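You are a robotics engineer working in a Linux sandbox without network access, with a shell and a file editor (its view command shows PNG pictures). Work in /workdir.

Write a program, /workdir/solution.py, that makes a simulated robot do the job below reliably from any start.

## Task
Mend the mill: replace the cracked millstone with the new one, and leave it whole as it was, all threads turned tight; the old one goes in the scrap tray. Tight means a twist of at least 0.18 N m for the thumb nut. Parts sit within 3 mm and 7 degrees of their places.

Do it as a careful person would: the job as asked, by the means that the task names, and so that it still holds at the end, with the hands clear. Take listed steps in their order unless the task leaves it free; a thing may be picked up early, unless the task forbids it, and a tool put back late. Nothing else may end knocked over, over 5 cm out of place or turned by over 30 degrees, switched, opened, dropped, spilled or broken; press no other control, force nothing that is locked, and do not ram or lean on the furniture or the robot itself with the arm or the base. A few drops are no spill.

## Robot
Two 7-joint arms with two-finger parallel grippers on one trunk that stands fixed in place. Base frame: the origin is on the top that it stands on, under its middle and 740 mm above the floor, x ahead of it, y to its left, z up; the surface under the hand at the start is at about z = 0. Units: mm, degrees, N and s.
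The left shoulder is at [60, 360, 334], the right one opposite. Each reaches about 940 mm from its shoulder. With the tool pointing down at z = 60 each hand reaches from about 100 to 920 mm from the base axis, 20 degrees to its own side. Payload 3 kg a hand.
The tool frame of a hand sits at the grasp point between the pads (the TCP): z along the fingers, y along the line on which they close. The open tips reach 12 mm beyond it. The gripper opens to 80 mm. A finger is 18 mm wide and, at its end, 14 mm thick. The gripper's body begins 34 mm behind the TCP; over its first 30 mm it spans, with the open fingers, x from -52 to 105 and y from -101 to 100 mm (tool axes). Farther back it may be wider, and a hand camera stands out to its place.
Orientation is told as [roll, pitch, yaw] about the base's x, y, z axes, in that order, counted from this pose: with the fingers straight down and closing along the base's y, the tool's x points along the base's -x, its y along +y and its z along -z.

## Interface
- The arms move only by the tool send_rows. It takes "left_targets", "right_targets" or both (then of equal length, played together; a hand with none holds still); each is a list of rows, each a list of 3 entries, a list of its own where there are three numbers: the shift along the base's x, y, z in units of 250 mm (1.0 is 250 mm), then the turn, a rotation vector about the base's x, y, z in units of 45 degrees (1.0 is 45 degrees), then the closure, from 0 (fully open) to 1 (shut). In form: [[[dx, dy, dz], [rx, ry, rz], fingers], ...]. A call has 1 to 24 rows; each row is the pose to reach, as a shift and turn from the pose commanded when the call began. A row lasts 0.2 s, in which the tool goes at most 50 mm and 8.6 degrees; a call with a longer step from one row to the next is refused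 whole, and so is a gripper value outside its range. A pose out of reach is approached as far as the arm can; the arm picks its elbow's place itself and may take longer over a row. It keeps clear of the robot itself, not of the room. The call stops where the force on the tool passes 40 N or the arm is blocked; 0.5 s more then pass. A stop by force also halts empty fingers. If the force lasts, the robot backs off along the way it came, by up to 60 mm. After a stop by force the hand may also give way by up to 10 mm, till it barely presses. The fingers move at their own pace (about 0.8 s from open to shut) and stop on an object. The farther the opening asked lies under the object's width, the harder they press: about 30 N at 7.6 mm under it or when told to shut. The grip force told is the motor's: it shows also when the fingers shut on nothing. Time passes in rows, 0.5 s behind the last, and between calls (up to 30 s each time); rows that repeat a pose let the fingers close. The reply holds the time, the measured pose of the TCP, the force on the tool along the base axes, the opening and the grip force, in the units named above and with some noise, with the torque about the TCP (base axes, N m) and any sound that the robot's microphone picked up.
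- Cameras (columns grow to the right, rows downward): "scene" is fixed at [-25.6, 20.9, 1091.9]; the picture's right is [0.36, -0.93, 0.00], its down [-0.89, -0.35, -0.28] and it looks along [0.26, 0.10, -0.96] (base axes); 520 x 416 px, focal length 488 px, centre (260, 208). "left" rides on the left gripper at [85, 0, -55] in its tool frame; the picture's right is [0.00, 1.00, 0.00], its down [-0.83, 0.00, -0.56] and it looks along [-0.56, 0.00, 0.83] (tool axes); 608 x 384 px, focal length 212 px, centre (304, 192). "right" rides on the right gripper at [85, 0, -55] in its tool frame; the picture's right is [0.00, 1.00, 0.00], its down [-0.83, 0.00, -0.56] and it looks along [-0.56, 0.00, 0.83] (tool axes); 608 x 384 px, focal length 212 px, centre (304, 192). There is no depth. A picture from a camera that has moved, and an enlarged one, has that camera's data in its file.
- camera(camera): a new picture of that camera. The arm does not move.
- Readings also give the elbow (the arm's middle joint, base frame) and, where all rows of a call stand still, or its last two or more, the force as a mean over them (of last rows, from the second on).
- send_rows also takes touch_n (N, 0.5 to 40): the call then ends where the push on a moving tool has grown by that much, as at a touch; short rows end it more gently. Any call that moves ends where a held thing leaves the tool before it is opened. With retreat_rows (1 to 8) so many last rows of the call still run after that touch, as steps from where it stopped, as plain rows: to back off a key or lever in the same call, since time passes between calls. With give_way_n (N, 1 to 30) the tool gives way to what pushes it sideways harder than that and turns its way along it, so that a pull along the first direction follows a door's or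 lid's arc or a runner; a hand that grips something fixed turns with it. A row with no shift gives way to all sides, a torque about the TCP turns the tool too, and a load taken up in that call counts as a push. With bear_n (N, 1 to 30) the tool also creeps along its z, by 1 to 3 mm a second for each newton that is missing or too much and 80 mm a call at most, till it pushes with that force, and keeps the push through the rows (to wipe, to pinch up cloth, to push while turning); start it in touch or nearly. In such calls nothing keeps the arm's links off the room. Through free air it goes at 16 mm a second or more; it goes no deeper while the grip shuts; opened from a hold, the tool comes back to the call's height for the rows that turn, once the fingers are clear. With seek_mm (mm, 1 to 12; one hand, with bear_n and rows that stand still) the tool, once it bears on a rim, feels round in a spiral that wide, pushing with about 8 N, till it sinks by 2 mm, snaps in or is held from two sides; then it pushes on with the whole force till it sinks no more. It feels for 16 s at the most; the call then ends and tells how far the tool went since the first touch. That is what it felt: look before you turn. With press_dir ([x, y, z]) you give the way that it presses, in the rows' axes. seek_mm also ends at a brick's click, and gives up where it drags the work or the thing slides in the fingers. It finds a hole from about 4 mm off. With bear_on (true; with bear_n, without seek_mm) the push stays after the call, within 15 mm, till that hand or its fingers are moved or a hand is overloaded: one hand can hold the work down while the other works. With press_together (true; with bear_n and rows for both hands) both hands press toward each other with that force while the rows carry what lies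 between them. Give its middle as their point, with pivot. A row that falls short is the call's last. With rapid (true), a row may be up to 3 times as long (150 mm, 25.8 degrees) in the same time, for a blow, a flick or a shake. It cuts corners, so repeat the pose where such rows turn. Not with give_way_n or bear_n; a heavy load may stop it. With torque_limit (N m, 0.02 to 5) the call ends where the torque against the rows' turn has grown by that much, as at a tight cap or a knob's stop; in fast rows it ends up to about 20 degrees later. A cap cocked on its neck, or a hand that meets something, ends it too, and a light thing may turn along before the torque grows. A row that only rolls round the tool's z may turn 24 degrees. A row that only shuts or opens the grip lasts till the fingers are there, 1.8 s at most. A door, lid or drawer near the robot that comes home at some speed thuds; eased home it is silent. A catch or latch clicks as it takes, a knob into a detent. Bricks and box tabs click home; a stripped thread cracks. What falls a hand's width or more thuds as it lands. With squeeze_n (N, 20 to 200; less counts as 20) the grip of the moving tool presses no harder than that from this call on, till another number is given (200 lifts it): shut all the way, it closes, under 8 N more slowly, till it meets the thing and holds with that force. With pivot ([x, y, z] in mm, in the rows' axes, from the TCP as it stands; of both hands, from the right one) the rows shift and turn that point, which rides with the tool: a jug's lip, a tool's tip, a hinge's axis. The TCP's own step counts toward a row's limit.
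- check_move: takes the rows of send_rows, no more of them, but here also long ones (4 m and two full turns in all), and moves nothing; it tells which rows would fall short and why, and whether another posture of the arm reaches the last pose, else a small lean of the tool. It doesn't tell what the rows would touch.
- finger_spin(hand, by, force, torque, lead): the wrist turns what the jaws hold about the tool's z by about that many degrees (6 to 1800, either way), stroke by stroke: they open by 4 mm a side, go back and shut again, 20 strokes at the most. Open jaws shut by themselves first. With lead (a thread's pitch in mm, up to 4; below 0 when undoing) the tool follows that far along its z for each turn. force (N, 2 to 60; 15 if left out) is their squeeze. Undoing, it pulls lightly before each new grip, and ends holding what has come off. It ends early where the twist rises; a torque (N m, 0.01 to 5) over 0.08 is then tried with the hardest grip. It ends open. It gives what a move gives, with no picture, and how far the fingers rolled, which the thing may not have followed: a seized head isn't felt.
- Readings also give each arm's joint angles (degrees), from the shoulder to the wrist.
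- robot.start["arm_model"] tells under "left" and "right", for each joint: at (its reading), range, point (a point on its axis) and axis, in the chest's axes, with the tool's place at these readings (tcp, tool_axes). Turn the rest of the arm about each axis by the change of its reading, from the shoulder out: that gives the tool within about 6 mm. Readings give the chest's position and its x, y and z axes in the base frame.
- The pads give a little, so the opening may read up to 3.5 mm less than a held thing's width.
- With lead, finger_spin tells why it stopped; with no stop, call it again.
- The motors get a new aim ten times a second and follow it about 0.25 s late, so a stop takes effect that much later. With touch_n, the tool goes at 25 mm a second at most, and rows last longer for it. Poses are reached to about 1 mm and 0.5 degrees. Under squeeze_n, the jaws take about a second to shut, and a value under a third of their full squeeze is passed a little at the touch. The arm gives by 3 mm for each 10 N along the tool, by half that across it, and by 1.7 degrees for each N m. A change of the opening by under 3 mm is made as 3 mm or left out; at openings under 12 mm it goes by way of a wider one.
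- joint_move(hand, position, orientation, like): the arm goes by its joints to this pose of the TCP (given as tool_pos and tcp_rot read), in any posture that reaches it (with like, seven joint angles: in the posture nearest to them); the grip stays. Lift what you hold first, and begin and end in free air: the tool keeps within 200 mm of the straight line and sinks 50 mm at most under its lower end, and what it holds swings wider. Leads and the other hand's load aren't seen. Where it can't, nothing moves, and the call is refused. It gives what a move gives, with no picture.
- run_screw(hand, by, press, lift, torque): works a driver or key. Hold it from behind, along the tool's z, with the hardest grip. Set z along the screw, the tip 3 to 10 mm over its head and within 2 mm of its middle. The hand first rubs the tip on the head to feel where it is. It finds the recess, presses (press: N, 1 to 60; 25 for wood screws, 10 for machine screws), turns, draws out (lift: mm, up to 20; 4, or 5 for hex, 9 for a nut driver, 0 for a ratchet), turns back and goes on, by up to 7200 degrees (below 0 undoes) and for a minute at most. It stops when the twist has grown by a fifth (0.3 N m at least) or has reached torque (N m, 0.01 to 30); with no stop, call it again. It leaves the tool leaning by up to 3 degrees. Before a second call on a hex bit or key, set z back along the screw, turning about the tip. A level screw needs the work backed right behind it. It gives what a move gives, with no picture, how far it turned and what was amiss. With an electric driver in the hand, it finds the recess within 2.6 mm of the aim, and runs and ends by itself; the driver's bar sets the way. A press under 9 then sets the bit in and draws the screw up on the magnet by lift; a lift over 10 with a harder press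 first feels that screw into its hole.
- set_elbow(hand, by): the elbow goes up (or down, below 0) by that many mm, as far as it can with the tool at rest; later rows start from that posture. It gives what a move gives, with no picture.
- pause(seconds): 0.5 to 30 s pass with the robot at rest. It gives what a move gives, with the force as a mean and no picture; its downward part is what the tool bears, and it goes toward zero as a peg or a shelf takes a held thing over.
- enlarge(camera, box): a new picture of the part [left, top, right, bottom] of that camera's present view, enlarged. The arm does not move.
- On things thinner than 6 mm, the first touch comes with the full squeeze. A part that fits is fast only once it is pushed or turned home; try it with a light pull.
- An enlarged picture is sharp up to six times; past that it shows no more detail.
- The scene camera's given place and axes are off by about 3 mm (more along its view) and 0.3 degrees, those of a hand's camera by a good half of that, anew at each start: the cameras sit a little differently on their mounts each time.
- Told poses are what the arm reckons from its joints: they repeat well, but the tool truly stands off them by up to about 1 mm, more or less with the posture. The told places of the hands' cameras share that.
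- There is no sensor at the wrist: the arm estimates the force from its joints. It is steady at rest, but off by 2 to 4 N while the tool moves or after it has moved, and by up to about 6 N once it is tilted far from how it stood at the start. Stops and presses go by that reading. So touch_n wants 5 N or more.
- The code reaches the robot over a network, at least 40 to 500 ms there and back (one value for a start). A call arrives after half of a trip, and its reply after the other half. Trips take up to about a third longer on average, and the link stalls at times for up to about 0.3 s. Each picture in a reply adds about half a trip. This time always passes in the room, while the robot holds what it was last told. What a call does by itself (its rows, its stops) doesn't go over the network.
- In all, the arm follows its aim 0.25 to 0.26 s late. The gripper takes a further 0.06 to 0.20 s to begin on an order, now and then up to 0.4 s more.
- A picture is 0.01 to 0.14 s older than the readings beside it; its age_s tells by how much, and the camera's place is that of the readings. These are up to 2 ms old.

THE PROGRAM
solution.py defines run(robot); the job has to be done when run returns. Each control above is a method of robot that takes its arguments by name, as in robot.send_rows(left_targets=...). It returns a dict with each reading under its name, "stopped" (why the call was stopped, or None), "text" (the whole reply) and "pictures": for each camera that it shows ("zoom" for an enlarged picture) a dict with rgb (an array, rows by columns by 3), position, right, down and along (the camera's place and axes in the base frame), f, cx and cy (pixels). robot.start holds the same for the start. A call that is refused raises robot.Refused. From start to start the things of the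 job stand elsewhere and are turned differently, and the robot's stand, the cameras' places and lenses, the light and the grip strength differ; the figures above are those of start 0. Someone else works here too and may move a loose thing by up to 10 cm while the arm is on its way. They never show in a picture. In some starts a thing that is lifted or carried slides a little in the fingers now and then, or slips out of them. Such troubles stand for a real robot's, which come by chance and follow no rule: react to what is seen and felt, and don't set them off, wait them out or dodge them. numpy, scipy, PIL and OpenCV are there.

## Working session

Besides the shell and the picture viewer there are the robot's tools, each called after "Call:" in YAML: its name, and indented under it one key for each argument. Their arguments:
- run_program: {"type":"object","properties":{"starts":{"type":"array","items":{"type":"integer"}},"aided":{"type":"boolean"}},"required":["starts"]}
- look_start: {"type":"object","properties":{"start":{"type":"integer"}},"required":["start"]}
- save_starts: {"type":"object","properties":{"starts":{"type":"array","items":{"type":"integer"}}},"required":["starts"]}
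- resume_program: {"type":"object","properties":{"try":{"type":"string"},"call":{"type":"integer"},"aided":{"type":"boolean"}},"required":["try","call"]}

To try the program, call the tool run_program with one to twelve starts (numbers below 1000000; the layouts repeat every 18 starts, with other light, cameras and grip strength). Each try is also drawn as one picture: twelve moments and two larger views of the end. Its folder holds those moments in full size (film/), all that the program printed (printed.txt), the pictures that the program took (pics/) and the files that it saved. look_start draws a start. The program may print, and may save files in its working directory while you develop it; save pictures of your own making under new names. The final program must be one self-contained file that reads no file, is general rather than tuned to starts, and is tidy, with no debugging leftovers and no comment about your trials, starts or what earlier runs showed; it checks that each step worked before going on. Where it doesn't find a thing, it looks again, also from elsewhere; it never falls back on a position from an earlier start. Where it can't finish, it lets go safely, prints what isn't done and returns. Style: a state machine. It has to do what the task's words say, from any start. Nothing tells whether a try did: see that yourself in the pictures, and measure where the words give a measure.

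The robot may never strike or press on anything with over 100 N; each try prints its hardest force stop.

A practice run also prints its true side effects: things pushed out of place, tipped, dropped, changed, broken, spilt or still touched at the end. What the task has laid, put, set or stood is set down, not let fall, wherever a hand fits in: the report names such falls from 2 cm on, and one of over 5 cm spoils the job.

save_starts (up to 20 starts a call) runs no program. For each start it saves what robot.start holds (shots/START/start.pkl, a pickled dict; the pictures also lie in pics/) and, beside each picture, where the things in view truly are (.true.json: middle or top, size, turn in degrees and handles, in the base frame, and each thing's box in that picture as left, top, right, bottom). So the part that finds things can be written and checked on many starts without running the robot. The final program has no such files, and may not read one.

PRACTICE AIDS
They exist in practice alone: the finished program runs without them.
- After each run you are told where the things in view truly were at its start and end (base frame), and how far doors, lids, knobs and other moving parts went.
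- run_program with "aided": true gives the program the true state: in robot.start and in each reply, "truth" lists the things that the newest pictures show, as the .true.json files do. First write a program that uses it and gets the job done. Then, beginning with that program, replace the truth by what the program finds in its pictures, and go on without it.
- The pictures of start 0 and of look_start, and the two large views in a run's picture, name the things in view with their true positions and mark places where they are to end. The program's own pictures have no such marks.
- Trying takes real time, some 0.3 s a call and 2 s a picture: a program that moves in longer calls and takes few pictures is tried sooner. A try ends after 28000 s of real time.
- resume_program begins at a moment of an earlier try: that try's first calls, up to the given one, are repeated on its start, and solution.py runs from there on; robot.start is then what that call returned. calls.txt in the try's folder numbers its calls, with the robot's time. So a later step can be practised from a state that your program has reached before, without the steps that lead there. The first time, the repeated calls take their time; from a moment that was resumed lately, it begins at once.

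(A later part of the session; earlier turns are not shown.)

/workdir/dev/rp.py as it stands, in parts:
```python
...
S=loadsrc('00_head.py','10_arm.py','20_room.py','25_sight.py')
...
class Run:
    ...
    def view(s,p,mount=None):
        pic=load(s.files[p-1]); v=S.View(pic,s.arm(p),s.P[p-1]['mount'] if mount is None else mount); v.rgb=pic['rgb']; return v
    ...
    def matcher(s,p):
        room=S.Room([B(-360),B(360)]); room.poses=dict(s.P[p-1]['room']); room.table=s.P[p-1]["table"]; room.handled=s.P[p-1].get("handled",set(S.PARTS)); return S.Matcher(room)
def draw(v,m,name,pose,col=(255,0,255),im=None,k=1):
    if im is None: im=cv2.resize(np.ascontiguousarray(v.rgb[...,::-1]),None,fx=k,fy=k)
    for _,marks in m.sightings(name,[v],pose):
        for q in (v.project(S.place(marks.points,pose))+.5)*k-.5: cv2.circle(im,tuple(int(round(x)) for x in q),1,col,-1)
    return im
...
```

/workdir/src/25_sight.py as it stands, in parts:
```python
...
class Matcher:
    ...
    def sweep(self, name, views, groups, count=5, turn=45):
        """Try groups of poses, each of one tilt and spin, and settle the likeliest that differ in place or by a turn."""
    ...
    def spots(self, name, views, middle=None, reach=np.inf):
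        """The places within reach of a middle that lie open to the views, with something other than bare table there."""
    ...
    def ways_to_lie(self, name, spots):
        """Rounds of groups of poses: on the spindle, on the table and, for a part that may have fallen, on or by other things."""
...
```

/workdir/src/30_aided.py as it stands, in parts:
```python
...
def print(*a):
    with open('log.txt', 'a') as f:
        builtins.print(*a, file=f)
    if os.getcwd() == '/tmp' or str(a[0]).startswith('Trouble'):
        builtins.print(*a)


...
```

```bash
cd /workdir; head -c 28000 src/40_job.py
```

```text
# ---------------------------------------------------------------- The job

class Job:
    """The state machine: each state does one step, checks it and returns the next state."""

    LOOKOUTS = [(340, 60, 430, 0, -5), (370, 60, 430, 0, 34), (330, -200, 430, -20, 15), (330, 220, 430, 30, 15)]
    MOST_STEPS, MOST_TROUBLES = 250, 15

    def __init__(self, robot):
        self.robot = robot
        self.arm, self.idle_arm = Arm(robot, 'right'), Arm(robot, 'left')
        self.room = Room([self.arm, self.idle_arm])
        self.matcher = Matcher(self.room)
        self.eye = Eye(robot, self.arm, self.matcher)
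        self.views = []
        self.part = self.grip = None    # the part at hand, and the grip that is planned on it
        self.fitting = False            # whether that grip serves on the spindle
        self.way_out = []               # poses that lead from the work back into free air
        self.spins = {}                 # the grips that the parts came off with
        self.lost = {}                  # things to search for, with their last known poses
        self.planned = []               # the pose of the hand for the step under way
        self.failed = []                # such poses, where the step went wrong
        self.trouble = None             # what went wrong last
        self.studied = self.jammed = self.tight = self.done = False

    def run(self):
        state, troubles = self.clear_left_arm, 0
        for _ in range(self.MOST_STEPS):
            try:
                state = state()
            except (Trouble, self.robot.Refused) as trouble:
                self.trouble, state, troubles = trouble, self.recover, troubles + 1
            if state is None or troubles > self.MOST_TROUBLES:
                break
        self.finish()

    # Moving about

    def try_travel(self, options, skip=(), least=2):
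        """Go to the first pose of the best option that the arm can follow to its end; None if there is none."""
        arm, room = self.arm, self.room
        options = [option._replace(cost=option.cost + 50 * self.failures_at(option.poses[-1])) for option in options]
        for option in room.rank(arm, options, skip, least)[:20]:
            for way in room.routes(arm, option.poses[0]):
                if arm.can_follow(way + list(option.poses[1:])):
                    self.planned, self.way_out = [option.poses[-1]], []
                    arm.go(*way, step=30 if arm.held else 45)
                    return option
        return None

    def travel(self, options, skip=()):
        option = self.try_travel(options, skip)
        if option is None:
            raise Trouble('there is no clear way to the next step')
        return option

    def failures_at(self, pose):
        return sum(length((pose - failed)[:3]) < 20 and abs(wrap(pose[3] - failed[3])) < 25 for failed in self.failed)

    def viewpoints(self, poses, costs):
        self.arm.opening = 80
        return [Option(cost, [pose], hand_spheres(80), None) for pose, cost in zip(poses, costs)]

    def back_out(self, **options):
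        self.arm.go(*self.way_out, **options)
        self.way_out = []

    def over_spindle(self, pose, grip):
        return at(pose, max(200, SPINDLE_TOP + 18 + grip.up), *pose[3:])

    # Finding things

    def clear_left_arm(self):
        """Look from the left, then swing that arm round its base, where it leaves the table to the right one."""
        arm = self.idle_arm
        arm.go(at((330, 520), 520))
        self.views = [Eye(self.robot, arm, self.matcher).picture()]
        for azimuth, radius, height, like in ((75, 340, 540, [-30, 0, 125, 0, 95, 0]), (135, 340, 540, [-30, 0, 125, 0, 95, 0]),
                                              (135, 480, 370, [5, 0, 120, 0, 62, 0])):
            position = shifted(at(arm.shoulder, height, azimuth), radius)[:3].tolist()
            arm.read(self.robot.joint_move(hand=arm.hand, position=position, orientation=[0, 0, azimuth], like=[-azimuth, *like]))
        return self.survey

    def survey(self):
        """Find the mill, the table and what stands on it, from as many lookouts as that takes."""
        room, matcher, views = self.room, self.matcher, self.views
        for count, lookout in enumerate(self.LOOKOUTS):
            self.arm.go(np.append(lookout, 0.))
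            views.append(self.eye.picture())
            for name in (MILL, LEAFLET) if count else ():
                if name not in room.poses:
                    found = matcher.sweep(name, views, itertools.chain(*matcher.ways_to_lie(name, matcher.spots(name, views))), 8)
                    if not found or found[0].score < Eye.SURE - 0.03 * (count - 1):
                        break
                    room.poses[name] = found[0].pose
                    if name == MILL:
                        room.poses[MILL][3] += matcher.spin(MILL, views, found[0].pose, 2)
                        room.poses.update({part: room.seat(part) for part in (OLD, RUNNER, NUT)})
                        room.table = matcher.table(views).pose
            if LEAFLET in room.poses:
                break
        if MILL not in room.poses:
            return None
        for name in (TRAY, NEW):
            self.note(name, self.eye.hunt(name, views), room.poses[MILL])
        return self.study_mill

    def note(self, name, found, otherwise):
        if found.score < Eye.SURE:
            self.lost[name] = otherwise
        else:
            self.room.poses[name] = found.pose

    def study_mill(self):
        """Measure the mill closely from three sides."""
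        room, views, turns = self.room, [], np.arange(-60, 61, 15)
        mill = room.poses[MILL]
        for turn, tilt in ((-80, 0), (30, 35), (100, 0)):
            self.travel(self.viewpoints(at(mill, 215, self.arm.azimuth(mill) + turn + turns, tilt), np.abs(turns)))
            views.append(self.eye.zoom(MILL, mill))
        if self.part is None:
            room.poses[CRANK] = self.matcher.sweep(CRANK, views, [room.seat(CRANK, np.arange(0, 360, 3))], 3)[0].pose
        pose, self.eye.mount = self.matcher.calibrate(views)
        room.move_mill(pose)
        if self.part is None:
            crank = self.matcher.settle(CRANK, views, room.poses.pop(CRANK))
            if crank.score < Eye.SURE:
                raise Trouble('the crank is not seen on the mill')
            room.crank_turn = heading(crank.pose) - heading(pose)
            room.poses.update({part: room.seat(part) for part in (RUNNER, CRANK)})
        elif room.stack():
            self.look_at(room.stack()[-1])
        self.studied = True
        return self.decide

    def look_at(self, name):
        """Bring a thing's pose up to date from where the hand is; False where it has gone from there."""
        room = self.room
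        before = room.poses.pop(name)
        pose = self.eye.find(name, before)
        if pose is None:
            self.lost[name] = before
            return False
        if name == RUNNER and upright(pose) and upright(before):
            pose = at(pose, pose[2], heading(before) + wrap(heading(pose) - heading(before), 90))
        room.poses[name] = pose
        if name in room.stack() and room.seated(name):
            seat, risen = room.seat(name), pose[2] - PARTS[name].seat
            room.poses[name] = shifted(seat, up=min(risen, THREAD) * (name == NUT and risen > 3.2))
        return True

    def search(self):
        """Look for a lost thing from above its last place, then all over the table."""
        room, arm = self.room, self.arm
        name, last = next(iter(self.lost.items()))
        places, best = place(grid((0, -380, 380), (-230, 230), [0]), room.table), Found(last, 0)
        for target in [last, room.poses[MILL]] + sorted(places, key=lambda point: apart(point, last)):
            nearer, height, turn, tilt = grid(range(-240, 241, 120), (250, 330, 400), range(-90, 151, 30), (34, 15)).T
            spots = shifted(at(target, yaw=arm.azimuth(target)), -nearer)
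            poses = shifted(at(spots, height, spots[:, 3] + turn, tilt), 40 - height * np.tan(np.radians(34 - tilt)))
            roomy = apart(poses, arm.shoulder) > 370
            if self.try_travel(self.viewpoints(poses[roomy], (np.abs(nearer) / 4 + height / 8 - tilt)[roomy])):
                pose, score = self.eye.hunt(name, [self.eye.picture()])
                if score > Eye.SURE:
                    best = best_of([best, Found(pose, score + 0.03 - apart(pose, last) / 8e3)])
            if best.score > Eye.PLAIN:
                break
        if not best.score:
            self.trouble = f'the {name} is nowhere to be seen'
            return None
        room.poses[name] = best.pose
        del self.lost[name]
        return self.decide

    # Choosing the next step

    def decide(self):
        room = self.room
        stack, built = room.stack(), room.built()
        if not self.studied:
            return self.study_mill
        if self.lost:
            return self.search
        if room.strays():
            self.part = room.strays()[0]
        elif len(stack) > built:
            self.part = stack[-1]
        elif not room.scrapped():
            self.part = OLD
        elif built < len(ORDER) or not self.tight:
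            self.part = ORDER[min(built, len(ORDER) - 1)]
        else:
            return self.inspect
        return self.approach

    def is_next(self, name):
        """Whether the mill is ready for this part."""
        room = self.room
        below = [other for other in room.stack() if other != name]
        return name in ORDER and below == ORDER[:ORDER.index(name)] and room.built() >= len(below) and not room.strays()

    def after_taking(self):
        if self.fitting and self.part == OLD and TRAY in self.room.poses:
            return self.scrap
        return self.fit if self.fitting and self.is_next(self.part) else self.set_aside

    # Taking hold

    def grips_at(self, name, yaws, holds, tilts):
        """Grips that can right a part: (cost, grip, pose of the hand)."""
        pose = self.room.poses[name]
        for yaw, hold, tilt in itertools.product(yaws, holds, tilts):
            work = hand_on(place([(hold.x, 0, hold.z)], pose)[0], yaw, tilt)
            grip = Grip.of(work, pose, hold.width)
            cost = abs(tilt) / 5 + 2 * abs(grip.least_lean) + (name == CRANK) * (hold.x / 3 or abs(wrap(grip.spin, 180)))
            yield cost + 40 * (abs(wrap(grip.spin - self.spins.get(name, grip.spin))) > 5), grip, work

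    def fitting_grips(self, name):
        """Those that serve on the spindle."""
        pose = self.room.poses[name]
        if not upright(pose) and not self.room.threaded(pose):
            return []
        spins = {CRANK: 180 + np.arange(-30, 31, 15), RUNNER: range(0, 360, 90)}
        yaws = heading(pose) - spins[name] if name in spins else range(0, 360, 10)
        return self.grips_at(name, yaws, PARTS[name].holds[:1], [STONE_TILT * (name in (OLD, NEW))])

    def loose_grips(self, name):
        """Those that serve to set a part down better than it lies."""
        pose = self.room.poses[name]
        yaws = range(0, 360, 10) if abs(wrap(pose[4], 180)) < 7 else pose[3] + np.array([0, 180])
        return self.grips_at(name, yaws, PARTS[name].holds[name == RUNNER:], range(-25, 51, 15))

    def pinches(self, name):
        """Holds from any side that the jaws fit, in the same form."""
        pose = self.room.poses[name]
        bulk = place(SHAPES[name].bulk, pose)
        for hold, (yaw, tilt, ahead, up) in itertools.product(PARTS[name].holds, grid(range(0, 360, 15), (-30, 0, 20, 40), (0, -6), (0, 5))):
            work = shifted(hand_on(place([(hold.x, 0, hold.z)], pose)[0], yaw, tilt), ahead * np.sign(tilt), up=up)
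            x, y, z = local(bulk, work).T
            across = y[(np.abs(x) < 10) & (np.abs(z) < 13)]
            if len(across) and np.ptp(across) < 68:
                work, width = shifted(work, aside=(across.min() + across.max()) / 2), np.ptp(across) + 2
                yield abs(tilt) / 5 + 2 * (width - ahead + up), Pinch(work, pose, width), work

    def ways_to_take(self, name, grips):
        room, options = self.room, []
        for cost, grip, work in grips:
            hand = hand_spheres(grip.opening)
            if np.any(SHAPES[name].distance(local(place(hand[:, :3], work), room.poses[name])) < hand[:, 3]):
                continue
            if name in room.stack():
                options.append(Option(cost, [self.over_spindle(work, grip), work], hand, grip))
                continue
            for out in (0, 60):
                poses = [shifted(work, out, up=65), shifted(work, out, up=6), work]
                free = room.clearance(between(work, poses[::-1], 8, 8), load_spheres(name, grip), [name])
                if free.min() >= min(6, free[0] - 0.5 - 2 * (work[2] > 60)) and free[-3:].min() >= 6:
                    options.append(Option(cost + out / 6, poses, hand, grip))
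        return options

    def approach(self):
        """Bring the open jaws round the part, looking at it on the way."""
        arm, room, name = self.arm, self.room, self.part
        threaded, pose = name in room.stack(), room.poses[name]
        skip = room.stack() + [SPINDLE] if threaded else [name]
        kinds = [self.fitting_grips] + [self.loose_grips, self.pinches] * (not threaded)
        ways = functools.cache(lambda grips: self.ways_to_take(name, grips(name)))
        for least, grips in itertools.product((7, 2, -1), kinds):
            if least < 7 and name in (OLD, NEW) and upright(pose) and pose[2] < 2:
                return self.slide
            arm.opening = min((way.grip.opening for way in ways(grips)), default=80)
            option = self.try_travel(ways(grips), skip, least)
            if option:
                break
        else:
            if name in room.strays() and room.stack():
                self.part = room.stack()[-1]
                return self.approach
            self.lost[name] = room.poses.pop(name)
            raise Trouble(f'the fingers cannot get at the {name}')
        self.fitting = grips == self.fitting_grips
        was_seated = threaded and room.seated(name)
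        if not self.look_at(name) or threaded != (name in room.stack()) or threaded and was_seated < room.seated(name):
            return self.decide
        changes = [(wrap(work - option.poses[-1]), grip) for _, grip, work in grips(name)]
        change, self.grip = min(changes, key=lambda pair: length(pair[0]), default=(np.full(6, 99), None))
        if length(change) > 7:
            return self.decide
        *way_in, work = option.poses + change
        self.way_out = [shifted(work, up=6)] + way_in[::-1]
        arm.opening = self.grip.opening
        arm.go(shifted(way_in[-1], up=20) if len(way_in) > 1 else shifted(work, up=25))
        if arm.feel(*way_in[1:], work, force=10):
            raise Trouble(f'the fingers met something on the way to the {name}')
        if not threaded:
            found = self.eye.check(name, room.poses[name])
            if found.score < Eye.PLAUSIBLE or found.score > Eye.SURE and not agree(name, found.pose, room.poses[name]):
                self.back_out()
                return self.decide
        if name == NUT and threaded:
            return self.screw_on if self.is_next(NUT) and not self.jammed else self.unscrew
        return self.lift

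    def lift(self):
        arm, room, name, grip = self.arm, self.room, self.part, self.grip
        room.handled.add(name)
        arm.jaws(0)
        if isinstance(grip, Pinch) and arm.width > 5:
            grip = grip._replace(width=arm.width)
        if not -3.5 < arm.width - grip.width < 2.5:
            raise Trouble(f'the jaws did not shut on the {name}')
        if name in (CRANK, RUNNER) and name in room.stack() and room.seated(name):
            self.spins[name] = grip.spin
        arm.held, arm.grip = name, grip
        del room.poses[name]
        self.tight = self.jammed = False
        self.back_out(step=12)
        if isinstance(grip, Grip):
            self.check_grip()
        self.fitting = self.fitting and abs(arm.grip.tilt - STONE_TILT * (name in (OLD, NEW))) < 9
        return self.after_taking

    def check_grip(self):
        """See how the part sits in the fingers; one that has slid far is not fitted from this grip."""
        grip = self.eye.check_grip()
        if grip is None or length(np.subtract(grip[:3], self.grip[:3])) > 5:
            self.fitting = False
        self.arm.grip = grip or self.arm.grip

    def slide(self):
        """Draw a stone that no grip can reach into the open, with the shut fingertips on its top."""
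        arm, room, name = self.arm, self.room, self.part
        pose = room.poses[name]
        ends = pose + at(shifted(at((0, 0), yaw=np.arange(0, 360, 10)[:, None]), np.array([50, 90, 130])).reshape(-1, 6))
        rim = np.pad(SHAPES[name].hull, ((0, 0), (0, 1)))
        least, costs = min(5, room.clearance(pose, rim, [name]) - 0.5), self.spot_costs(name, ends)
        ends = [(costs[k], ends[k]) for k in np.argsort(costs)
                if room.clearance(between(pose, [ends[k]], 10, 1), rim, [name]).min() >= least][:8]
        options = []
        for (cost, end), off, yaw, tilt in itertools.product(ends, (0, 16), range(0, 360, 20), (0, 25)):
            press = shifted(at(pose, 29 + tilt / 12, bearing(pose - room.poses[MILL]), tilt), off, turn=yaw)
            options.append(Option(cost + off + tilt, [shifted(press, up=65), press, press + end - pose], hand_spheres(0), None))
        arm.opening = 80
        hover, press, end = self.travel(options, [name]).poses
        if self.look_at(name) and apart(room.poses[name], pose) < 5:
            arm.jaws(0)
            self.way_out = [hover]
            arm.go(shifted(press, up=14))
            if not arm.feel(shifted(press, up=-6)) or arm.pose[2] > press[2] + 4:
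                raise Trouble(f'the fingertips did not come to rest on the {name}')
            self.way_out = []
            arm.move(arm.aim + end - press, step=10, bear_n=10, press_dir=[0, 0, -1])
            room.poses[name] = room.poses[name] + at(arm.pose - press)
            arm.go(shifted(arm.aim, up=65))
            arm.jaws(80)
            self.look_at(name)
        return self.decide

    # Setting down

    def spot_costs(self, name, spots):
        """How ill each pose on the table suits the part."""
        room, arm = self.room, self.arm
        hull = place(SHAPES[name].hull[::3], spots)
        free = np.minimum(room.distance(hull, [name]), room.inside(hull) - 60).min(1)
        costs = 0.1 * (apart(spots, room.poses[MILL]) + apart(spots, arm.aim)) + 1.2 * np.maximum(0, 70 - free) + 1e3 * (free < 20)
        costs += (0.4 if name in (OLD, NEW) else 0.15) * np.abs(apart(spots, arm.shoulder) - 480)
        if name in (OLD, NEW):
            places, index = np.unique(spots[:, :2], axis=0, return_inverse=True)
            hands = at(places[:, None], LOWEST + 1, arm.azimuth(places)[:, None] + np.arange(-100, 171, 30), STONE_TILT).reshape(-1, 6)
            ease = np.minimum(room.clearance(hands, hand_spheres(80), [name]), room.ease(arm, hands, [name]))
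            costs += 10 * np.maximum(0, 25 - ease.reshape(len(places), -1).max(1))[index]
        if name != NEW and NEW in room.poses and NEW not in room.stack():
            costs += np.maximum(0, 220 - apart(spots, room.poses[NEW]))
        return costs + 1e3 * (apart(spots, room.poses.get(TRAY, room.poses[MILL])) < 90)

    def standing(self, spot, yaw, lean, floor=0):
        """The pose of the hand in which its load, leaning so, touches a floor at a spot."""
        grip = self.arm.grip
        work = grip.hand_pose(SHAPES[self.part].resting(at(spot, 0, yaw, lean, grip.spin), floor))
        return shifted(work, up=max(0, floor + LOWEST - 1 - work[2]))

    def set_down(self, work, floor):
        """Lower the load until it stands or the hand may go no lower, let go, draw back and see where it lies."""
        arm, name = self.arm, self.part
        short = place(SHAPES[name].hull, arm.grip.part_pose(work))[:, 2].min() - floor
        arm.go(shifted(work, up=18), step=25)
        if arm.feel(shifted(work, up=-3 if short > 5 else -10)) and arm.pose[2] > work[2] + 12:
            raise Trouble(f'the {name} met something on its way down')
        pose = arm.grip.part_pose(arm.pose)
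        self.room.poses[name] = at(pose, floor, heading(pose)) if abs(pose[4]) < 40 else pose
        arm.release()
        self.back_out()
        self.look_at(name)
        return self.decide

    def set_aside(self):
        arm, room, name = self.arm, self.room, self.part
        mill, grip = room.poses[MILL], arm.grip
        radius, angle, turn = grid(range(140, 330, 30), range(0, 360, 12), range(-60, 151, 30)).T
        spots = at(shifted(at(mill, yaw=angle), radius), 0, arm.azimuth(mill) + turn, 0, grip.spin)
        spheres = np.vstack([hand_spheres(grip.opening), load_spheres(name, grip)])
        costs, options = self.spot_costs(name, spots), []
        for k in np.argsort(costs)[:600]:
            work = self.standing(spots[k], spots[k, 3], grip.least_lean)
            options.append(Option(costs[k], [shifted(work, up=65), work], spheres, grip))
        hover, work = self.travel(options).poses
        self.way_out = [hover]
        return self.set_down(work, 0)

    def scrap(self):
        """Lay the old stone in the tray.  It is held aslant, and leant to clear the rim; its low edge then touches first."""
        arm, room = self.arm, self.room
        tray, grip, options = room.poses[TRAY], arm.grip, []
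        spheres = hand_spheres(72)
        for yaw, lean, off, short in itertools.product(range(0, 360, 15), (-15, -25, -7, 0),
                                                       ((0, 0), (22, 0), (-22, 0), (0, 12), (0, -12)), (0, 10)):
            work = shifted(self.standing(shifted(tray, *off), tray[3] + yaw, lean, TRAY_FLOOR), up=short)
            cost = abs(lean + 15) + 0.5 * np.hypot(*off) + 10 * short
            options.append(Option(cost, [shifted(work, 70, up=110), shifted(work, up=60), work], spheres, grip))
        option = self.travel(options)
        if not self.look_at(TRAY) or apart(*(place(SHAPES[TRAY].hull, pose) for pose in (tray, room.poses[TRAY]))).max() > 9:
            return self.after_taking
        _, hover, work = option.poses + at(room.poses[TRAY] - tray)
        arm.go(hover, step=30)
        self.way_out = [shifted(work, up=80)]
        return self.set_down(work, TRAY_FLOOR)

    def fit(self):
        """Thread the part on the spindle and lower it to its seat, feeling for the way in where it catches."""
        arm, room, name = self.arm, self.room, self.part
        options = []
        for turn in range(0, 360, PARTS[name].period):
            work = arm.grip.hand_pose(room.seat(name, turn))
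            options.append(Option(60 * (name == RUNNER and turn > 0), [self.over_spindle(work, arm.grip), work],
                                  hand_spheres(arm.width + 14), arm.grip))
        hover, work = self.travel(options, room.stack() + [SPINDLE]).poses
        seat = at(room.seat(name), PARTS[name].seat + THREAD * (name == NUT), work[3] + arm.grip.spin)
        self.check_grip()
        if not self.fitting:
            return self.set_aside
        self.way_out = [hover]
        work = arm.grip.hand_pose(seat)
        arm.go(shifted(work, up=SPINDLE_TOP - seat[2] + 12), step=20)
        for _ in range(4):
            touched = arm.feel(shifted(work, up=-8))
            if arm.pose[2] > work[2] + 2:
                self.check_grip()
                work = arm.grip.hand_pose(seat)
            if touched and arm.pose[2] < work[2] + 3.5:
                break
            arm.send([arm.aim] * 2, bear_n=8, seek_mm=4, press_dir=[0, 0, -1])
        else:
            self.studied = False
            raise Trouble(f'the {name} does not go home')
        room.poses[name] = seat
        if name == NUT:
            arm.held = arm.grip = None
            return self.screw_on
        arm.release()
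        self.back_out(step=20)
        self.look_at(name)
        return self.decide

    # The thread

    def on_nut(self, yaw, risen=None):
        """The pose of the hand on the nut, when that has risen so far from its seat."""
        room = self.room
        height = room.poses[NUT][2] if risen is None else PARTS[NUT].seat + np.clip(risen, 0, THREAD)
        return at(room.poses[MILL], height + PARTS[NUT].holds[0].z + 4, yaw)

    def stroke_range(self):
        """The widest range of yaws that the hand can sweep on the nut."""
        arm, room = self.arm, self.room
        yaws = arm.azimuth(room.poses[MILL]) + 45 + np.arange(-140, 141, 10.)
        clear = room.clearance(self.on_nut(yaws), hand_spheres(44), room.stack() + [SPINDLE]) > 6
        spans = [(a, b) for a in range(0, len(yaws), 2) for b in range(a + 6, len(yaws), 2) if clear[a:b + 1].all()]
        reaches = functools.cache(lambda end: arm.can_follow([self.on_nut(yaws[end])]))
        for a, b in sorted(spans, key=lambda span: span[0] - span[1]):
            if reaches(a) and reaches(b):
                return yaws[a], yaws[b]
        raise Trouble('the hand has no room to turn the nut')

    def stroke(self, start, end, **options):
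        """Go back to one yaw with the jaws open, shut them, and turn the nut to the other."""
        arm, room, back = self.arm, self.room, self.on_nut(start)
        self.way_out = [shifted(self.on_nut(end), up=50)]
        if not arm.near(back):
            arm.jaws(41)
            arm.go(self.on_nut(arm.aim[3]), back, turn=23)
        if arm.opening:
            arm.jaws(0)
        if abs(arm.width - PARTS[NUT].holds[0].width) > 3.5:
            raise Trouble('the jaws did not shut on the nut')
        arm.move(shifted(back, up=PITCH * (end - start) / 360 - 0.8 * (end < start), turn=end - start), turn=23, **options)
        room.poses[NUT][2] = PARTS[NUT].seat + np.clip(self.risen() + PITCH * (arm.pose[3] - start) / 360, 0, THREAD)

    def risen(self):
        return self.room.poses[NUT][2] - PARTS[NUT].seat

    def unscrew(self):
        low, high = self.stroke_range()
        for _ in range(int(360 * (THREAD / PITCH + 4) / (high - low))):
            self.stroke(low, high)
            if self.risen() > THREAD - 0.3 and self.comes_off():
                return self.lift
        raise Trouble('the nut does not come off')

    def comes_off(self):
        """Pull lightly on the nut: on its thread it holds the hand back."""
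        arm = self.arm
        aim, before = arm.aim, arm.pose[2]
        arm.move(shifted(aim, up=3), step=1)
        if arm.pose[2] - before > 2:
            return True
        arm.move(aim)
        return False

    def screw_on(self):
        """Run the nut down by long strokes, and let the wrist's own strokes tighten it."""
        arm = self.arm
        low, high = self.stroke_range()
        start, stops = np.clip(arm.aim[3], low + 20, high), 0
        while self.risen() > PITCH * ((start - low) / 360 + 0.2) and stops < 3:
            self.stroke(start, low, torque_limit=TWIST)
            start, stops = high, stops + bool(arm.stopped)
        arm.jaws(41)
        yaw = np.clip(arm.azimuth(arm.aim) + 100, low, high)
        self.way_out = [shifted(self.on_nut(yaw), up=60)]
        arm.go(self.on_nut(yaw), turn=23)
        felt = 0
        for _ in range(8):
            arm.read(self.robot.finger_spin(hand=arm.hand, by=360, torque=TWIST, lead=PITCH, force=30))
            felt += 'torque' in arm.stopped
            if felt == 2:
                break
        self.tight = felt == 2
        arm.jaws(50)
        arm.go(shifted(arm.aim, up=60))
        self.way_out = []
        if not self.tight:
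            raise Trouble('the nut does not get tight')
        return self.inspect

    # Ending

    def inspect(self):
        """See that the nut is down on the crank, and the old stone in the tray."""
        room, turns = 
```

```bash
cd /workdir; tail -c +28001 src/40_job.py; cat src/90_dev.py src/95_drop.py
```

```text
self.room, np.arange(0, 360, 15)
        mill = room.poses[MILL]
        self.travel(self.viewpoints(at(mill, 215, self.arm.aim[3] + turns), np.abs(wrap(turns))))
        if not self.look_at(NUT) or room.built() < len(ORDER):
            return self.decide
        if self.risen():
            self.tight, self.jammed = False, True
            raise Trouble('the nut is not down on the crank')
        self.travel(self.viewpoints(at(room.poses[TRAY], *grid((260, 330, 400), turns, (34, 15)).T), itertools.repeat(0)))
        self.done = self.look_at(TRAY) and self.look_at(OLD) and room.scrapped()
        return None if self.done else self.decide

    def recover(self):
        """Get the hand out into free air; a part that is still held is set aside, one that has slipped is sought."""
        arm = self.arm
        if arm.held and not arm.holds():
            self.lost[arm.held] = arm.grip.part_pose(arm.pose)
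        else:
            self.failed += self.planned
        if not arm.holds():
            arm.release()
        way, self.way_out, self.planned = [pose for pose in self.way_out if pose[2] > arm.aim[2] - 3], [], []
        arm.go(*way or [shifted(arm.aim, up=50 * (arm.aim[2] < 380))], step=20)
        if MILL not in self.room.poses:
            return self.survey if self.views else self.clear_left_arm
        self.fitting = False
        return self.after_taking if arm.held else self.decide

    def finish(self):
        """Put down what is held, lift the hand clear, and tell what is not done."""
        arm, room = self.arm, self.room
        for step in (self.recover, self.set_aside, self.recover):
            try:
                if not self.done and (arm.held or step == self.recover):
                    step()
            except (Trouble, self.robot.Refused):
                pass
        if not self.done:
            built = room.built() if MILL in room.poses else 0
            left = [f'the {name} is not on the mill' for name in ORDER[built:]]
            left += ['the nut is not tight'] * (not self.tight) + ['the cracked millstone is not in the tray'] * (not room.scrapped())
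            print(f"Not done: {'; '.join(left) or 'the last check'}.  Last trouble: {self.trouble}.")


def run(robot):
    Job(robot).run()


# ================= development wrapper (not part of the final program)
import pickle, time, traceback, sys
np.set_printoptions(precision=1, suppress=True, linewidth=200)
TRUE = {'thumb nut': NUT, 'mill crank': CRANK, 'runner stone': RUNNER, 'cracked millstone': OLD, 'new millstone': NEW,
        'poppy seed mill': MILL, 'scrap tray': TRAY, 'leaflet': LEAFLET}
DEV = dict(t=0., calls=0, truth={}, pics=[], job=None, states=[], short=[])
LOG = open('log.txt', 'w')


def log(*a):
    print(f"[{DEV['t']:6.1f} c{DEV['calls']:3d} p{len(DEV['pics']):3d}]", *a, file=LOG, flush=True)


def tpose(t):
    c = t.get('centre', t.get('top'))
    p = np.array([c[0], c[1], t.get('foot_top_z', [0])[0], t['yaw'], t.get('tilt', 0), 0.])
    a, n = np.radians(p[3]), t['name']
    if n == 'mill crank': p[:2] -= 39 * np.array([np.cos(a), np.sin(a)])
    if n == 'poppy seed mill': p[:2] += 12 * np.array([-np.sin(a), np.cos(a)])
    if 'size' in t and len(t['size']) == 3 and n != 'scrap tray': p[2] = c[2] - t['size'][2] / 2
    if n in ('scrap tray', 'leaflet', 'poppy seed mill'): p[2] = 0
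    return p


def miss(name, pose):
    if name not in DEV['truth'] or pose is None:
        return ''
    t = DEV['truth'][name]
    period = {TRAY: 180, NUT: 1, CRANK: 360, MILL: 360, LEAFLET: 360}.get(name, 90)
    return f"ERR {(pose - t)[:3]} yaw {wrap(heading(pose) - t[3], period):.1f} truetilt {t[4]:.0f}"


class Proxy:
    def __init__(self, robot):
        self.r, self.start, self.Refused = robot, robot.start, robot.Refused
        self.take(robot.start)

    def take(self, reply):
        DEV['t'] = reply.get('time', DEV['t'])
        for t in reply.get('truth') or []:
            if t['name'] in TRUE and ('centre' in t or TRUE[t['name']] not in DEV['truth']):
                DEV['truth'][TRUE[t['name']]] = tpose(t)

    def __getattr__(self, name):
        def call(**k):
            DEV['calls'] += 1
            try:
                reply = getattr(self.r, name)(**k)
            except self.Refused as e:
                log('   REFUSED', name, str(e)[:200])
                raise
            self.take(reply)
            if DEV['job'] and DEV['job'].room.table is not None and 'right_elbow' in reply:
                table = DEV['job'].room.table
                side = -np.sign(local(np.zeros(3), table)[1])
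                gap = TABLE_HALF[1] - side * local(np.array(reply['right_elbow']), table)[1]
                if gap < DEV.get('gap', 1e3) - 10 or gap < 110:
                    DEV['gap'] = min(gap, DEV.get('gap', 1e3))
                    log('   elbow gap', round(gap), np.array(reply['right_elbow']), np.array(reply['right_joint angles']))
            if reply.get('stopped'):
                log('   stop', name, reply['stopped'][:110], np.array(reply.get('right_tool_pos', [])), reply.get('right_width'))
            if 'seek_mm' in k or name == 'finger_spin':
                log('   text', [l for l in reply['text'].split('\n') if not l.startswith(('left_', 'right_', 'chest', 'truth', 'time'))][:4])
            if name in ('camera', 'enlarge'):
                job = DEV['job']
                DEV['pics'].append(dict(truth=reply.get('truth'), pose=job.arm.pose, turned=job.arm.turned, width=job.arm.width, held=job.arm.held,
                                        grip=job.arm.grip and tuple(job.arm.grip), handled=set(job.room.handled), room=dict(job.room.poses), table=job.room.table, mount=job.eye.mount, call=DEV['calls'], kind=name))
            return reply
        return call


def spy(cls, name, after):
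    plain = getattr(cls, name)

    @functools.wraps(plain)
    def wrapped(self, *a, **k):
        t = time.process_time()
        out = plain(self, *a, **k)
        after(self, a, out, time.process_time() - t)
        return out
    setattr(cls, name, wrapped)


spy(Eye, 'check', lambda s, a, o, t: log(f'   check {a[0]} {o.score:.2f}', o.pose, miss(a[0], o.pose), f'{t:.1f}s'))
spy(Matcher, 'identify', lambda s, a, o, t: log(f'   identify {a[0]} {o.score:.2f}', o.pose, miss(a[0], o.pose), f'{t:.1f}s'))
spy(Eye, 'hunt', lambda s, a, o, t: log(f'   hunt {a[0]} {o.score:.2f}', o.pose, miss(a[0], o.pose), f'{t:.1f}s'))
spy(Matcher, 'sweep', lambda s, a, o, t: log(f'   sweep {a[0]}', [round(float(f.score), 2) for f in o], o and o[0].pose, o and miss(a[0], o[0].pose), f'{t:.1f}s'))
spy(Matcher, 'in_fingers', lambda s, a, o, t: log(f'   in_fingers {a[0]} {o.score:.2f}', np.array(a[2]), '->', np.array(Grip.of(a[3], o.pose, a[2].width)), miss(a[0], o.pose), f'{t:.1f}s'))
spy(Matcher, 'calibrate', lambda s, a, o, t: log('   calibrate', o[0], np.round(o[1] * 10) / 10, miss(MILL, o[0]), f'{t:.1f}s'))
spy(Matcher, 'table', lambda s, a, o, t: log(f'   table {o.score:.2f}', o.pose, f'{t:.1f}s'))
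spy(Job, 'try_travel', lambda s, a, o, t: log(f'   travel of {len(a[0])}', a[2:], o and f'cost {o.cost:.0f} {o.poses[-1]} {type(o.grip).__name__}', f'{t:.1f}s'))
spy(Job, 'stroke_range', lambda s, a, o, t: log('   strokes', np.array(o), f'{t:.1f}s'))
spy(Job, 'comes_off', lambda s, a, o, t: log('   comes off', o, s.risen()))


def trace(name):
    plain = getattr(Job, name)

    @functools.wraps(plain)
    def wrapped(self):
        if name != 'decide':
            log(name.upper(), self.part, 'fitting' * bool(self.fitting))
        DEV['states'].append(dict(state=name, call=DEV['calls'], room=dict(self.room.poses), table=self.room.table, crank_turn=self.room.crank_turn, mount=self.eye.mount,
                                  held=self.arm.held, grip=self.arm.grip and tuple(self.arm.grip), aim=self.arm.aim, opening=self.arm.opening,
                                  job={k: getattr(self, k) for k in ('part', 'fitting', 'studied', 'tight')}, plan=self.grip and tuple(self.grip),
                                  way_out=list(self.way_out), spins=dict(self.spins), lost=dict(self.lost)))
        try:
            return plain(self)
        except Trouble as e:
            log('TROUBLE', e)
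            DEV['short'].append(f"{DEV['t']:.0f}:{name}:{e}")
            raise
    setattr(Job, name, wrapped)


for _n in STATES if 'STATES' in globals() else 'clear_left_arm survey study_mill search decide approach lift slide set_aside scrap fit unscrew screw_on inspect recover finish'.split():
    trace(_n)


def run(robot):
    job = DEV['job'] = Job(Proxy(robot))
    if 'hook' in globals():
        hook(job)
    try:
        job.run()
    except Exception:
        log(traceback.format_exc())
        print(traceback.format_exc()[-700:])
    finally:
        pickle.dump({k: DEV[k] for k in ('pics', 'states')}, open('dev.pkl', 'wb'))
        log('END done', job.done)
        print('done', job.done, f"t={DEV['t']:.0f}", 'pics', len(DEV['pics']), 'gap', round(DEV.get('gap', 0)), [x[:40] for x in DEV['short'][:6]])


def hook(job):
    rng = np.random.default_rng(int(job.robot.start['pictures']['scene']['rgb'].sum()) + SEED)
    plan = {name: rng.choice(['tumble', 'pan'], p=[0.65, 0.35]) for name in rng.permutation([NUT, CRANK, RUNNER, OLD, NEW])[:DROPS]}
    log('PLAN', plan)
    print({str(k): str(v) for k, v in plan.items()})
    plain = job.lift

    def lift():
        state = plain()
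        arm, room, name = job.arm, job.room, job.part
        kind = plan.pop(name, None)
        if kind:
            spheres = np.vstack([hand_spheres(80), load_spheres(name, arm.grip)])
            mill = room.poses[MILL]
            options = []
            for k in range(80):
                yaw = arm.azimuth(mill) + rng.uniform(-60, 120)
                if kind == 'pan':
                    pose = job.over_spindle(arm.grip.hand_pose(at(shifted(at(mill, yaw=rng.uniform(0, 360)), rng.uniform(20, 70)), 0, yaw, 0, arm.grip.spin)), arm.grip)
                else:
                    pose = at(shifted(at(mill, yaw=rng.uniform(0, 360)), rng.uniform(170, 230)), 110, yaw, -20 if arm.grip.tilt > 30 else rng.uniform(40, 65))
                options.append(Option(0, [pose], spheres, arm.grip))
            job.travel(options)
            log('DROP', name, kind, arm.pose)
            arm.jaws(arm.width + 20)
            arm.jaws(0)
        return state
    job.lift = lift


SEED, DROPS = 0, 3
```

```bash
cd /workdir/dev; ls; cat t_hunt.py; cat rp.py; cat t_checks.py; cat lg.sh; nproc
```

```text
base.py
cal.pkl
cal0.pkl
cal1.pkl
col.pkl
data.py
dbg1.py
dbg2.py
dbg3.py
ed.py
fitlib.py
kin.py
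layouts.py
lg.sh
mock.py
mont.py
overlay.py
par.sh
rp.py
show.py
slips.py
t1.py
t2.py
t3.py
t4.py
t5.py
t6.py
t7.py
t7s.py
t_checks.py
t_hunt.py
t_survey.py
util.py
from rp import *
import re
# stage 1 on whole views, stage 2 on the zooms that followed
def centre_true(r,p,n):
    for l in r.P[:p][::-1]:
        for t in l['truth'] or []:
            if TRUE.get(t['name'])==n and 'centre' in t: return np.array(t['centre']),t.get('tilt',0)
for spec in sys.argv[1:]:
    d,lo,hi=spec.split(':'); r=Run(d); L=open(r.d+'/log.txt').read().split('\n'); done=set()
    for l in L:
        g=re.match(r'\[.*p *(\d+)\]    (sweep|check) (\D*?) [\[\-0]',l)
        if not g or not int(lo)<=int(g[1])<=int(hi) or g[1] in done or g[3] not in S.PARTS: continue
        p,n=int(g[1]),g[3]; m=r.matcher(p); v=r.view(p); sh=S.SHAPES[n]; c,tt=centre_true(r,p,n); t=time.time()
        if n not in m.room.handled or n in m.room.poses: continue
        done.add(g[1])
        if r.P[p-1]['kind']=='camera':
            out=[]
            for groups in m.ways_to_lie(n,m.spots(n,[v])):
                out.append(' '.join(f"{'*'*int(S.length(sh.centre(f.pose)-c)<.7*sh.radius)}{f.score:.2f}" for f in m.sweep(n,[v],groups,6,360)[:3]))
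            print(d[4:],p,n[:6],'WHOLE vis',int(v.shows(c[None])[0]),f'tt{tt:.0f}',' | '.join(out),f'{time.time()-t:.0f}s',flush=True)
        elif g[2]=='check':
            pose=np.array(re.findall(r'\[([^\]c]*)\]',l)[0].split(),float); f=m.identify(n,v,pose); e=S.length(sh.centre(f.pose)-c)
            if f.score>.27 or S.length(sh.centre(pose)-c)<.7*sh.radius: print('   ',p,'old',re.search(r' (-?\d\.\d\d) ',l)[1],f'new {f.score:.2f} err {e:.0f} tilt {abs(S.wrap(f.pose[4])):.0f}/{tt:.0f} {time.time()-t:.0f}s',flush=True)
"""replay tools for runs made with 90_dev.py"""
import sys,os,glob,pickle,time,types,numpy as np,cv2
sys.path.insert(0,'/workdir/dev')
from util import load
from mont import mont
np.set_printoptions(precision=1,suppress=True,linewidth=200)
def loadsrc(*files):
    m=types.ModuleType('S'); sys.modules['S']=m
    exec(compile(''.join(open('/workdir/src/'+f).read() for f in files),'S','exec'),m.__dict__); return m
S=loadsrc('00_head.py','10_arm.py','20_room.py','25_sight.py')
TRUE = {'thumb nut': S.NUT, 'mill crank': S.CRANK, 'runner stone': S.RUNNER, 'cracked millstone': S.OLD, 'new millstone': S.NEW,'poppy seed mill': S.MILL, 'scrap tray': S.TRAY, 'leaflet': S.LEAFLET}
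def tpose(t):
    c = t.get('centre', t.get('top'))
    p = np.array([c[0], c[1], t.get('foot_top_z', [0])[0], t['yaw'], t.get('tilt', 0), 0.])
    a, n = np.radians(p[3]), t['name']
    if n == 'mill crank': p[:2] -= 39 * np.array([np.cos(a), np.sin(a)])
    if n == 'poppy seed mill': p[:2] += 12 * np.array([-np.sin(a), np.cos(a)])
    if 'size' in t and len(t['size']) == 3 and n != 'scrap tray': p[2] = c[2] - t['size'][2] / 2
    if n in ('scrap tray', 'leaflet', 'poppy seed mill'): p[2] = 0
    return p
class B:
    def __init__(s,y): s.shoulder=np.array([60,y,334.])
class Run:
    def __init__(s,d):
        s.d=d if '/' in d else '/workdir/runs/'+d
        D=pickle.load(open(s.d+'/dev.pkl','rb')); s.P,s.states=D['pics'],D['states']
        s.files=sorted(f for f in glob.glob(s.d+'/pics/*.png') if not os.path.basename(f).startswith('000_'))
        assert len(s.files)==len(s.P),(len(s.files),len(s.P))
    def arm(s,p):
        l=s.P[p-1]; return types.SimpleNamespace(pose=l['pose'],turned=l['turned'],width=l['width'],held=l['held'],grip=l["grip"] and (S.Grip if len(l["grip"])==6 else S.Pinch)(*l["grip"]),hand='right')
    def view(s,p,mount=None):
        pic=load(s.files[p-1]); v=S.View(pic,s.arm(p),s.P[p-1]['mount'] if mount is None else mount); v.rgb=pic['rgb']; return v
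    def truth(s,p):
        T={}
        for l in s.P[:p]:
            for t in l['truth'] or []:
                if t['name'] in TRUE and ('centre' in t or TRUE[t['name']] not in T): T[TRUE[t['name']]]=tpose(t)
        return T
    def matcher(s,p):
        room=S.Room([B(-360),B(360)]); room.poses=dict(s.P[p-1]['room']); room.table=s.P[p-1]["table"]; room.handled=s.P[p-1].get("handled",set(S.PARTS)); return S.Matcher(room)
def draw(v,m,name,pose,col=(255,0,255),im=None,k=1):
    if im is None: im=cv2.resize(np.ascontiguousarray(v.rgb[...,::-1]),None,fx=k,fy=k)
    for _,marks in m.sightings(name,[v],pose):
        for q in (v.project(S.place(marks.points,pose))+.5)*k-.5: cv2.circle(im,tuple(int(round(x)) for x in q),1,col,-1)
    return im
def crop(v,P,size=400,m=12,gamma=.75):
    q=v.project(P); lo=q.min(0)-m; hi=q.max(0)+m; c=(lo+hi)/2; r=(hi-lo).max()/2; s=size/2/r
    M=np.array([[s,0,size/2-s*c[0]],[0,s,size/2-s*c[1]]]); im=cv2.warpAffine(np.ascontiguousarray(v.rgb[:,:,::-1]),M,(size,size),flags=cv2.INTER_CUBIC)
    return (255*(im/255.)**gamma).astype(np.uint8),(lambda P:(v.project(P)-c)*s+size/2)
def dots(im,q,col=(255,255,0),r=1):
    for x,y in q:
        if abs(x)<1e4 and abs(y)<1e4: cv2.circle(im,(int(x*16),int(y*16)),int(16*r),col,-1,cv2.LINE_AA,4)
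def over(v,m,name,pose,size=400,text='',margin=25):
    im,pr=crop(v,S.place(S.SHAPES[name].hull,pose),size,margin)
    for _,marks in m.sightings(name,[v],pose): dots(im,pr(S.place(marks.points,pose)))
    cv2.putText(im,text,(4,14),0,.5,(255,255,255),1); return im
class Refused(Exception): pass
def job_at(d,k,SS=None):
    """a Job without a robot, in the state k of a run"""
    SS=SS or loadsrc('00_head.py','10_arm.py','20_room.py','25_sight.py','40_job.py')
    st=Run(d).states[k]; start=pickle.load(open('/workdir/shots/0/start.pkl','rb'))
    robot=types.SimpleNamespace(start=start,Refused=Refused,check_move=lambda **k:{})
    job=SS.Job(robot); r=job.room; r.poses=dict(st['room']); r.table=st['table']; r.crank_turn=st['crank_turn']
    a=job.arm; a.aim=a.pose=st['aim']; a.aim_turned=a.turned=SS.rotation(a.aim); a.held=st['held']; a.grip=st['grip'] and SS.Grip(*st['grip']); a.opening=st['opening']; a.width=a.grip.width if a.grip else a.opening
    for n,v in st['job'].items(): setattr(job,n,v)
    job.spins=st['spins']; return SS,job
from rp import *
import re,collections
res=collections.defaultdict(list)
for d in sys.argv[1:]:
    r=Run(d)
    for l in open(r.d+'/log.txt'):
        g=re.match(r'\[.*p *(\d+)\]    check (.*) (-?\d\.\d\d) \[(.*?)\] ERR \[(.*?)\]',l)
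        if not g: continue
        p,n,sc=int(g[1]),g[2],float(g[3]); pose=np.array(g[4].split(),float); err=np.array(g[5].split(),float)
        if np.abs(err).max()>5: continue
        m=r.matcher(p); v=r.view(p); f=m.settle(n,[v],pose); f2=m.doubted(n,v,f)
        res[n,m.room.threaded(pose)].append((f.score,f2.score,(f.pose-pose+np.r_[err,0,0,0])[2]))
        if f2.score<.36: print(d,p,n,sc,round(f.score,2),round(f2.score,2),pose,m.room.possible(n,f.pose) if n in S.PARTS else '')
for k,v in res.items():
    v=np.array(v); print(k,len(v),'plain',np.percentile(v[:,0]*100,[0,10,50]),'doubted',np.percentile(v[:,1]*100,[0,10,50]),'dz',np.percentile(v[:,2],[0,50,100]))
#!/bin/sh
# usage: lg.sh run t0 t1 [grep -v pattern]
awk -v a=$2 -v b=$3 '{t=substr($0,2,6)+0; if (t>=a && t<=b) print}' /workdir/runs/$1/log.txt | grep -v -E "${4:-^$}" | sed -e 's/  */ /g' -e 's/truetilt/tt/' -e 's/stop send_rows stopped in//' -e 's/(right hand): //' -e 's/the force on the tool changed by as much as was asked; the commanded pose now l\?/touch/' -e 's/; the commanded pose is now t[a-z ]*//' -e 's/ [0-9.]*s$//' -e 's/\. / /g' -e 's/-0 /0 /g' -e 's/ 0 0 \]/]/g' -e 's/ millstone//' -e 's/runner stone/runner/' -e 's/thumb nut/nut/' | cut -c1-170
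2
```

```bash
cd /workdir/dev; cat > /tmp/v.py <<'E'
import sys; sys.path.insert(0,'/workdir/dev')
from rp import *
r=Run('025_start65'); p=31
m=r.matcher(p); v=r.view(p); n=S.CRANK
print(r.P[p-1]['kind'], r.P[p-1]['pose'])
ims=[]
for q in (29,30,31,32):
    print(q, r.P[q-1]['kind'], r.P[q-1]['pose']); ims.append(np.ascontiguousarray(r.view(q).rgb[...,::-1]))
cv2.imwrite('/workdir/m.png',np.vstack([np.hstack(ims[:2]),np.hstack(ims[2:])]))
E
python /tmp/v.py; ./lg.sh 025_start65 0 2000 | grep -E "p ?(2[89]|3[0-3])\]" | head -30
```

```text
enlarge [ 88.1 156.5 250.4   1.5  34.5   0. ]
29 camera [ 88.1 156.5 250.4   1.5  34.5   0. ]
30 enlarge [ 88.1 156.5 250.4   1.5  34.5   0. ]
31 enlarge [ 88.1 156.5 250.4   1.5  34.5   0. ]
32 enlarge [218.   -7.8 222.   45.7   0.2   0. ]
[ 166.8 c105 p 28] check crank 0.19 [ 187.3 -169.6 54.3 163.1 93.4 52 ] ERR [ -94 -347 63.3] yaw 18.0 tt 90
[ 166.8 c105 p 28] hunt crank 0.29 [ 182.4 -185.8 52.3 342.9 86.4 -61.3] ERR [ -98.8 -363.2 61.3] yaw 84.6 tt 90
[ 183.0 c107 p 28] travel of 198 () cost -1 [ 88.1 156.2 250 1.3 34 0 ] NoneType
[ 183.0 c108 p 29] sweep crank [0.22, 0.13, 0.11, 0.08, 0.0] [218.1 -13.4 119 130.6 25.4 1.2] ERR [ -63.2 -190.8 128 ] yaw -65.1 tt 90
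[ 183.0 c109 p 30] check crank 0.22 [223.8 -12 119.1 135.3 28.5 -0.3] ERR [ -57.5 -189.4 128.1] yaw -62.0 tt 90
[ 183.0 c109 p 30] sweep crank [0.48, 0.36, 0.33, 0.15, 0.1] [-104.1 -243 0 239.5] ERR [-385.4 -420.4 9 ] yaw 42.5 tt 90
[ 183.0 c110 p 31] check crank 0.51 [-107.3 -248.3 0 241.6] ERR [-388.6 -425.7 9 ] yaw 44.6 tt 90
[ 183.0 c110 p 31] hunt crank 0.51 [-107.3 -248.3 0 241.6] ERR [-388.6 -425.7 9 ] yaw 44.6 tt 90
[ 183.0 c110 p 31] APPROACH runner 
[ 190.4 c112 p 31] travel of 4 (7,) cost 27 [217.7 -7.7 134 45.4] Grip
[ 190.4 c113 p 32] check runner 0.57 [ 217.8 -7.8 80.2 -134.6 0 -0.8] ERR [-1.2 -0.8 -0.3] yaw -0.4 tt 0
[ 193.8 c115 p 32] LIFT runner fitting
[ 197.0 c118 p 33] in_fingers runner 0.57 [ 0 0 54 -180 0 14.] -> [ -0.5 0 54.7 179.7 0.1 14 ] ERR [-0.3 0.9 -1.1] yaw 0.3 tt 0
[ 201.0 c120 p 33] travel of 80 () cost 0 [182.3 170.6 110 42 57.7 0 ] Grip
[ 201.0 c120 p 33] DROP runner tumble [182.2 171.3 110.5 42 57.7 0 ]
[ 203.2 c122 p 33] RECOVER runner fitting
[ 205.4 c124 p 33] SEARCH runner 
[ 208.3 c126 p 33] travel of 198 () cost -2 [185.6 153.9 250 20 34 0 ] NoneType
```

View /workdir/m.png

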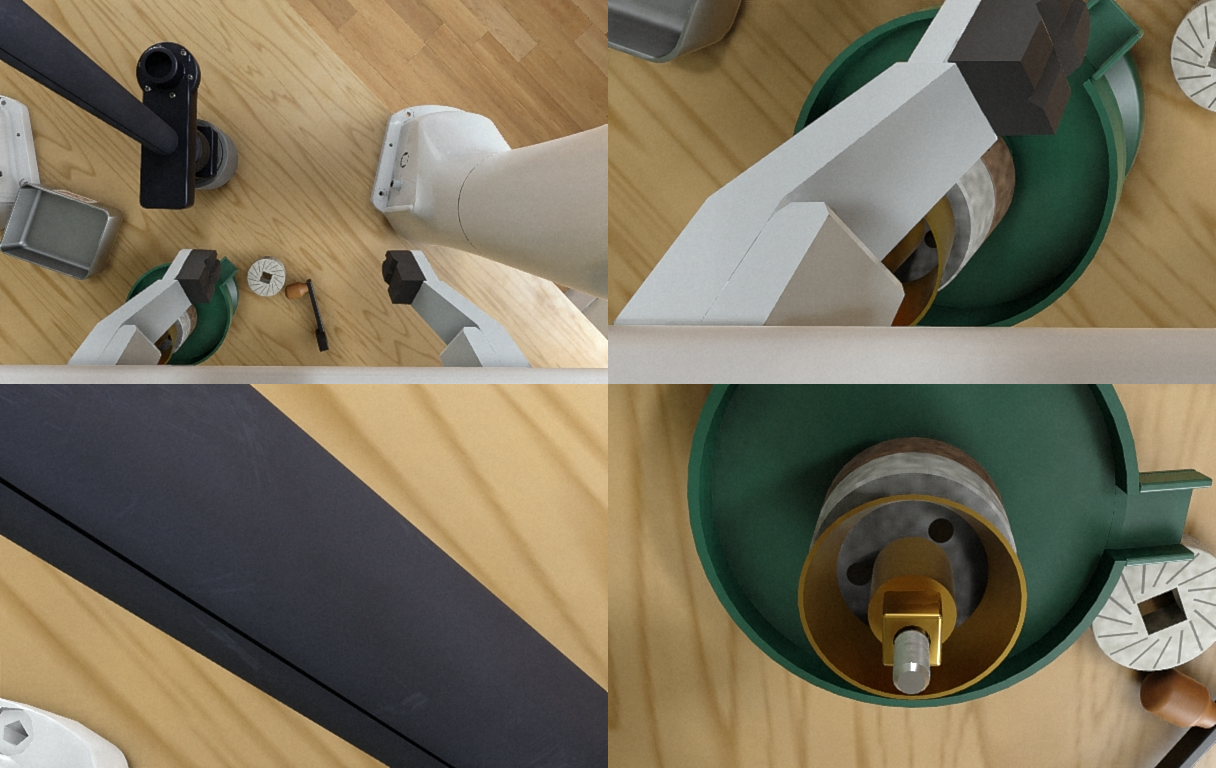

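```bash
cd /workdir/dev; cat > /tmp/v.py <<'E'
import sys; sys.path.insert(0,'/workdir/dev')
from rp import *
import re
n=S.CRANK; ims=[]
for d,ps in (('025_start65',(29,)),):
  r=Run(d)
  ps=[p for p in range(20,len(r.P)) if r.P[p-1]['kind']=='camera' and n not in r.P[p-1]['room'] and r.P[p-1]['held']!=n][:6]
  for p in ps:
    m=r.matcher(p); v=r.view(p); im=None
    for k,groups in enumerate(m.ways_to_lie(n,m.spots(n,[v]))):
        for f in m.sweep(n,[v],groups,6,360)[:3]:
            if f.score>.2:
                print(p,k,round(f.score,2),f.pose); im=draw(v,m,n,f.pose,im=im)
    if im is not None: ims.append(im)
while len(ims)%2: ims.append(ims[0]*0)
cv2.imwrite('/workdir/m.png',np.vstack([np.hstack(ims[i:i+2]) for i in range(0,len(ims),2)]))
E
time python /tmp/v.py
```

```text
24 2 0.45 [  80.3 -186.7   33.3  164.    76.2   86.6]
24 2 0.38 [  90.9 -158.6   40.7  163.7   76.6   85.9]
24 2 0.29 [ 189.4 -162.2   56.8  343.7   87.6  -65.3]
29 0 0.22 [203.5  -1.6 118.9 133.9  25.    2.7]
29 1 0.46 [-111.9 -268.1   13.8  331.5   83.3  -90.2]
29 1 0.4 [-118.6 -251.3   13.8  329.    84.3  -87.5]
29 1 0.34 [275.1 185.2  13.2 102.8  93.2  83.6]
29 2 0.43 [271.1 197.6  13.5 287.1  84.8 -87.9]
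real	0m24.783s
user	0m24.319s
sys	0m0.927s
```

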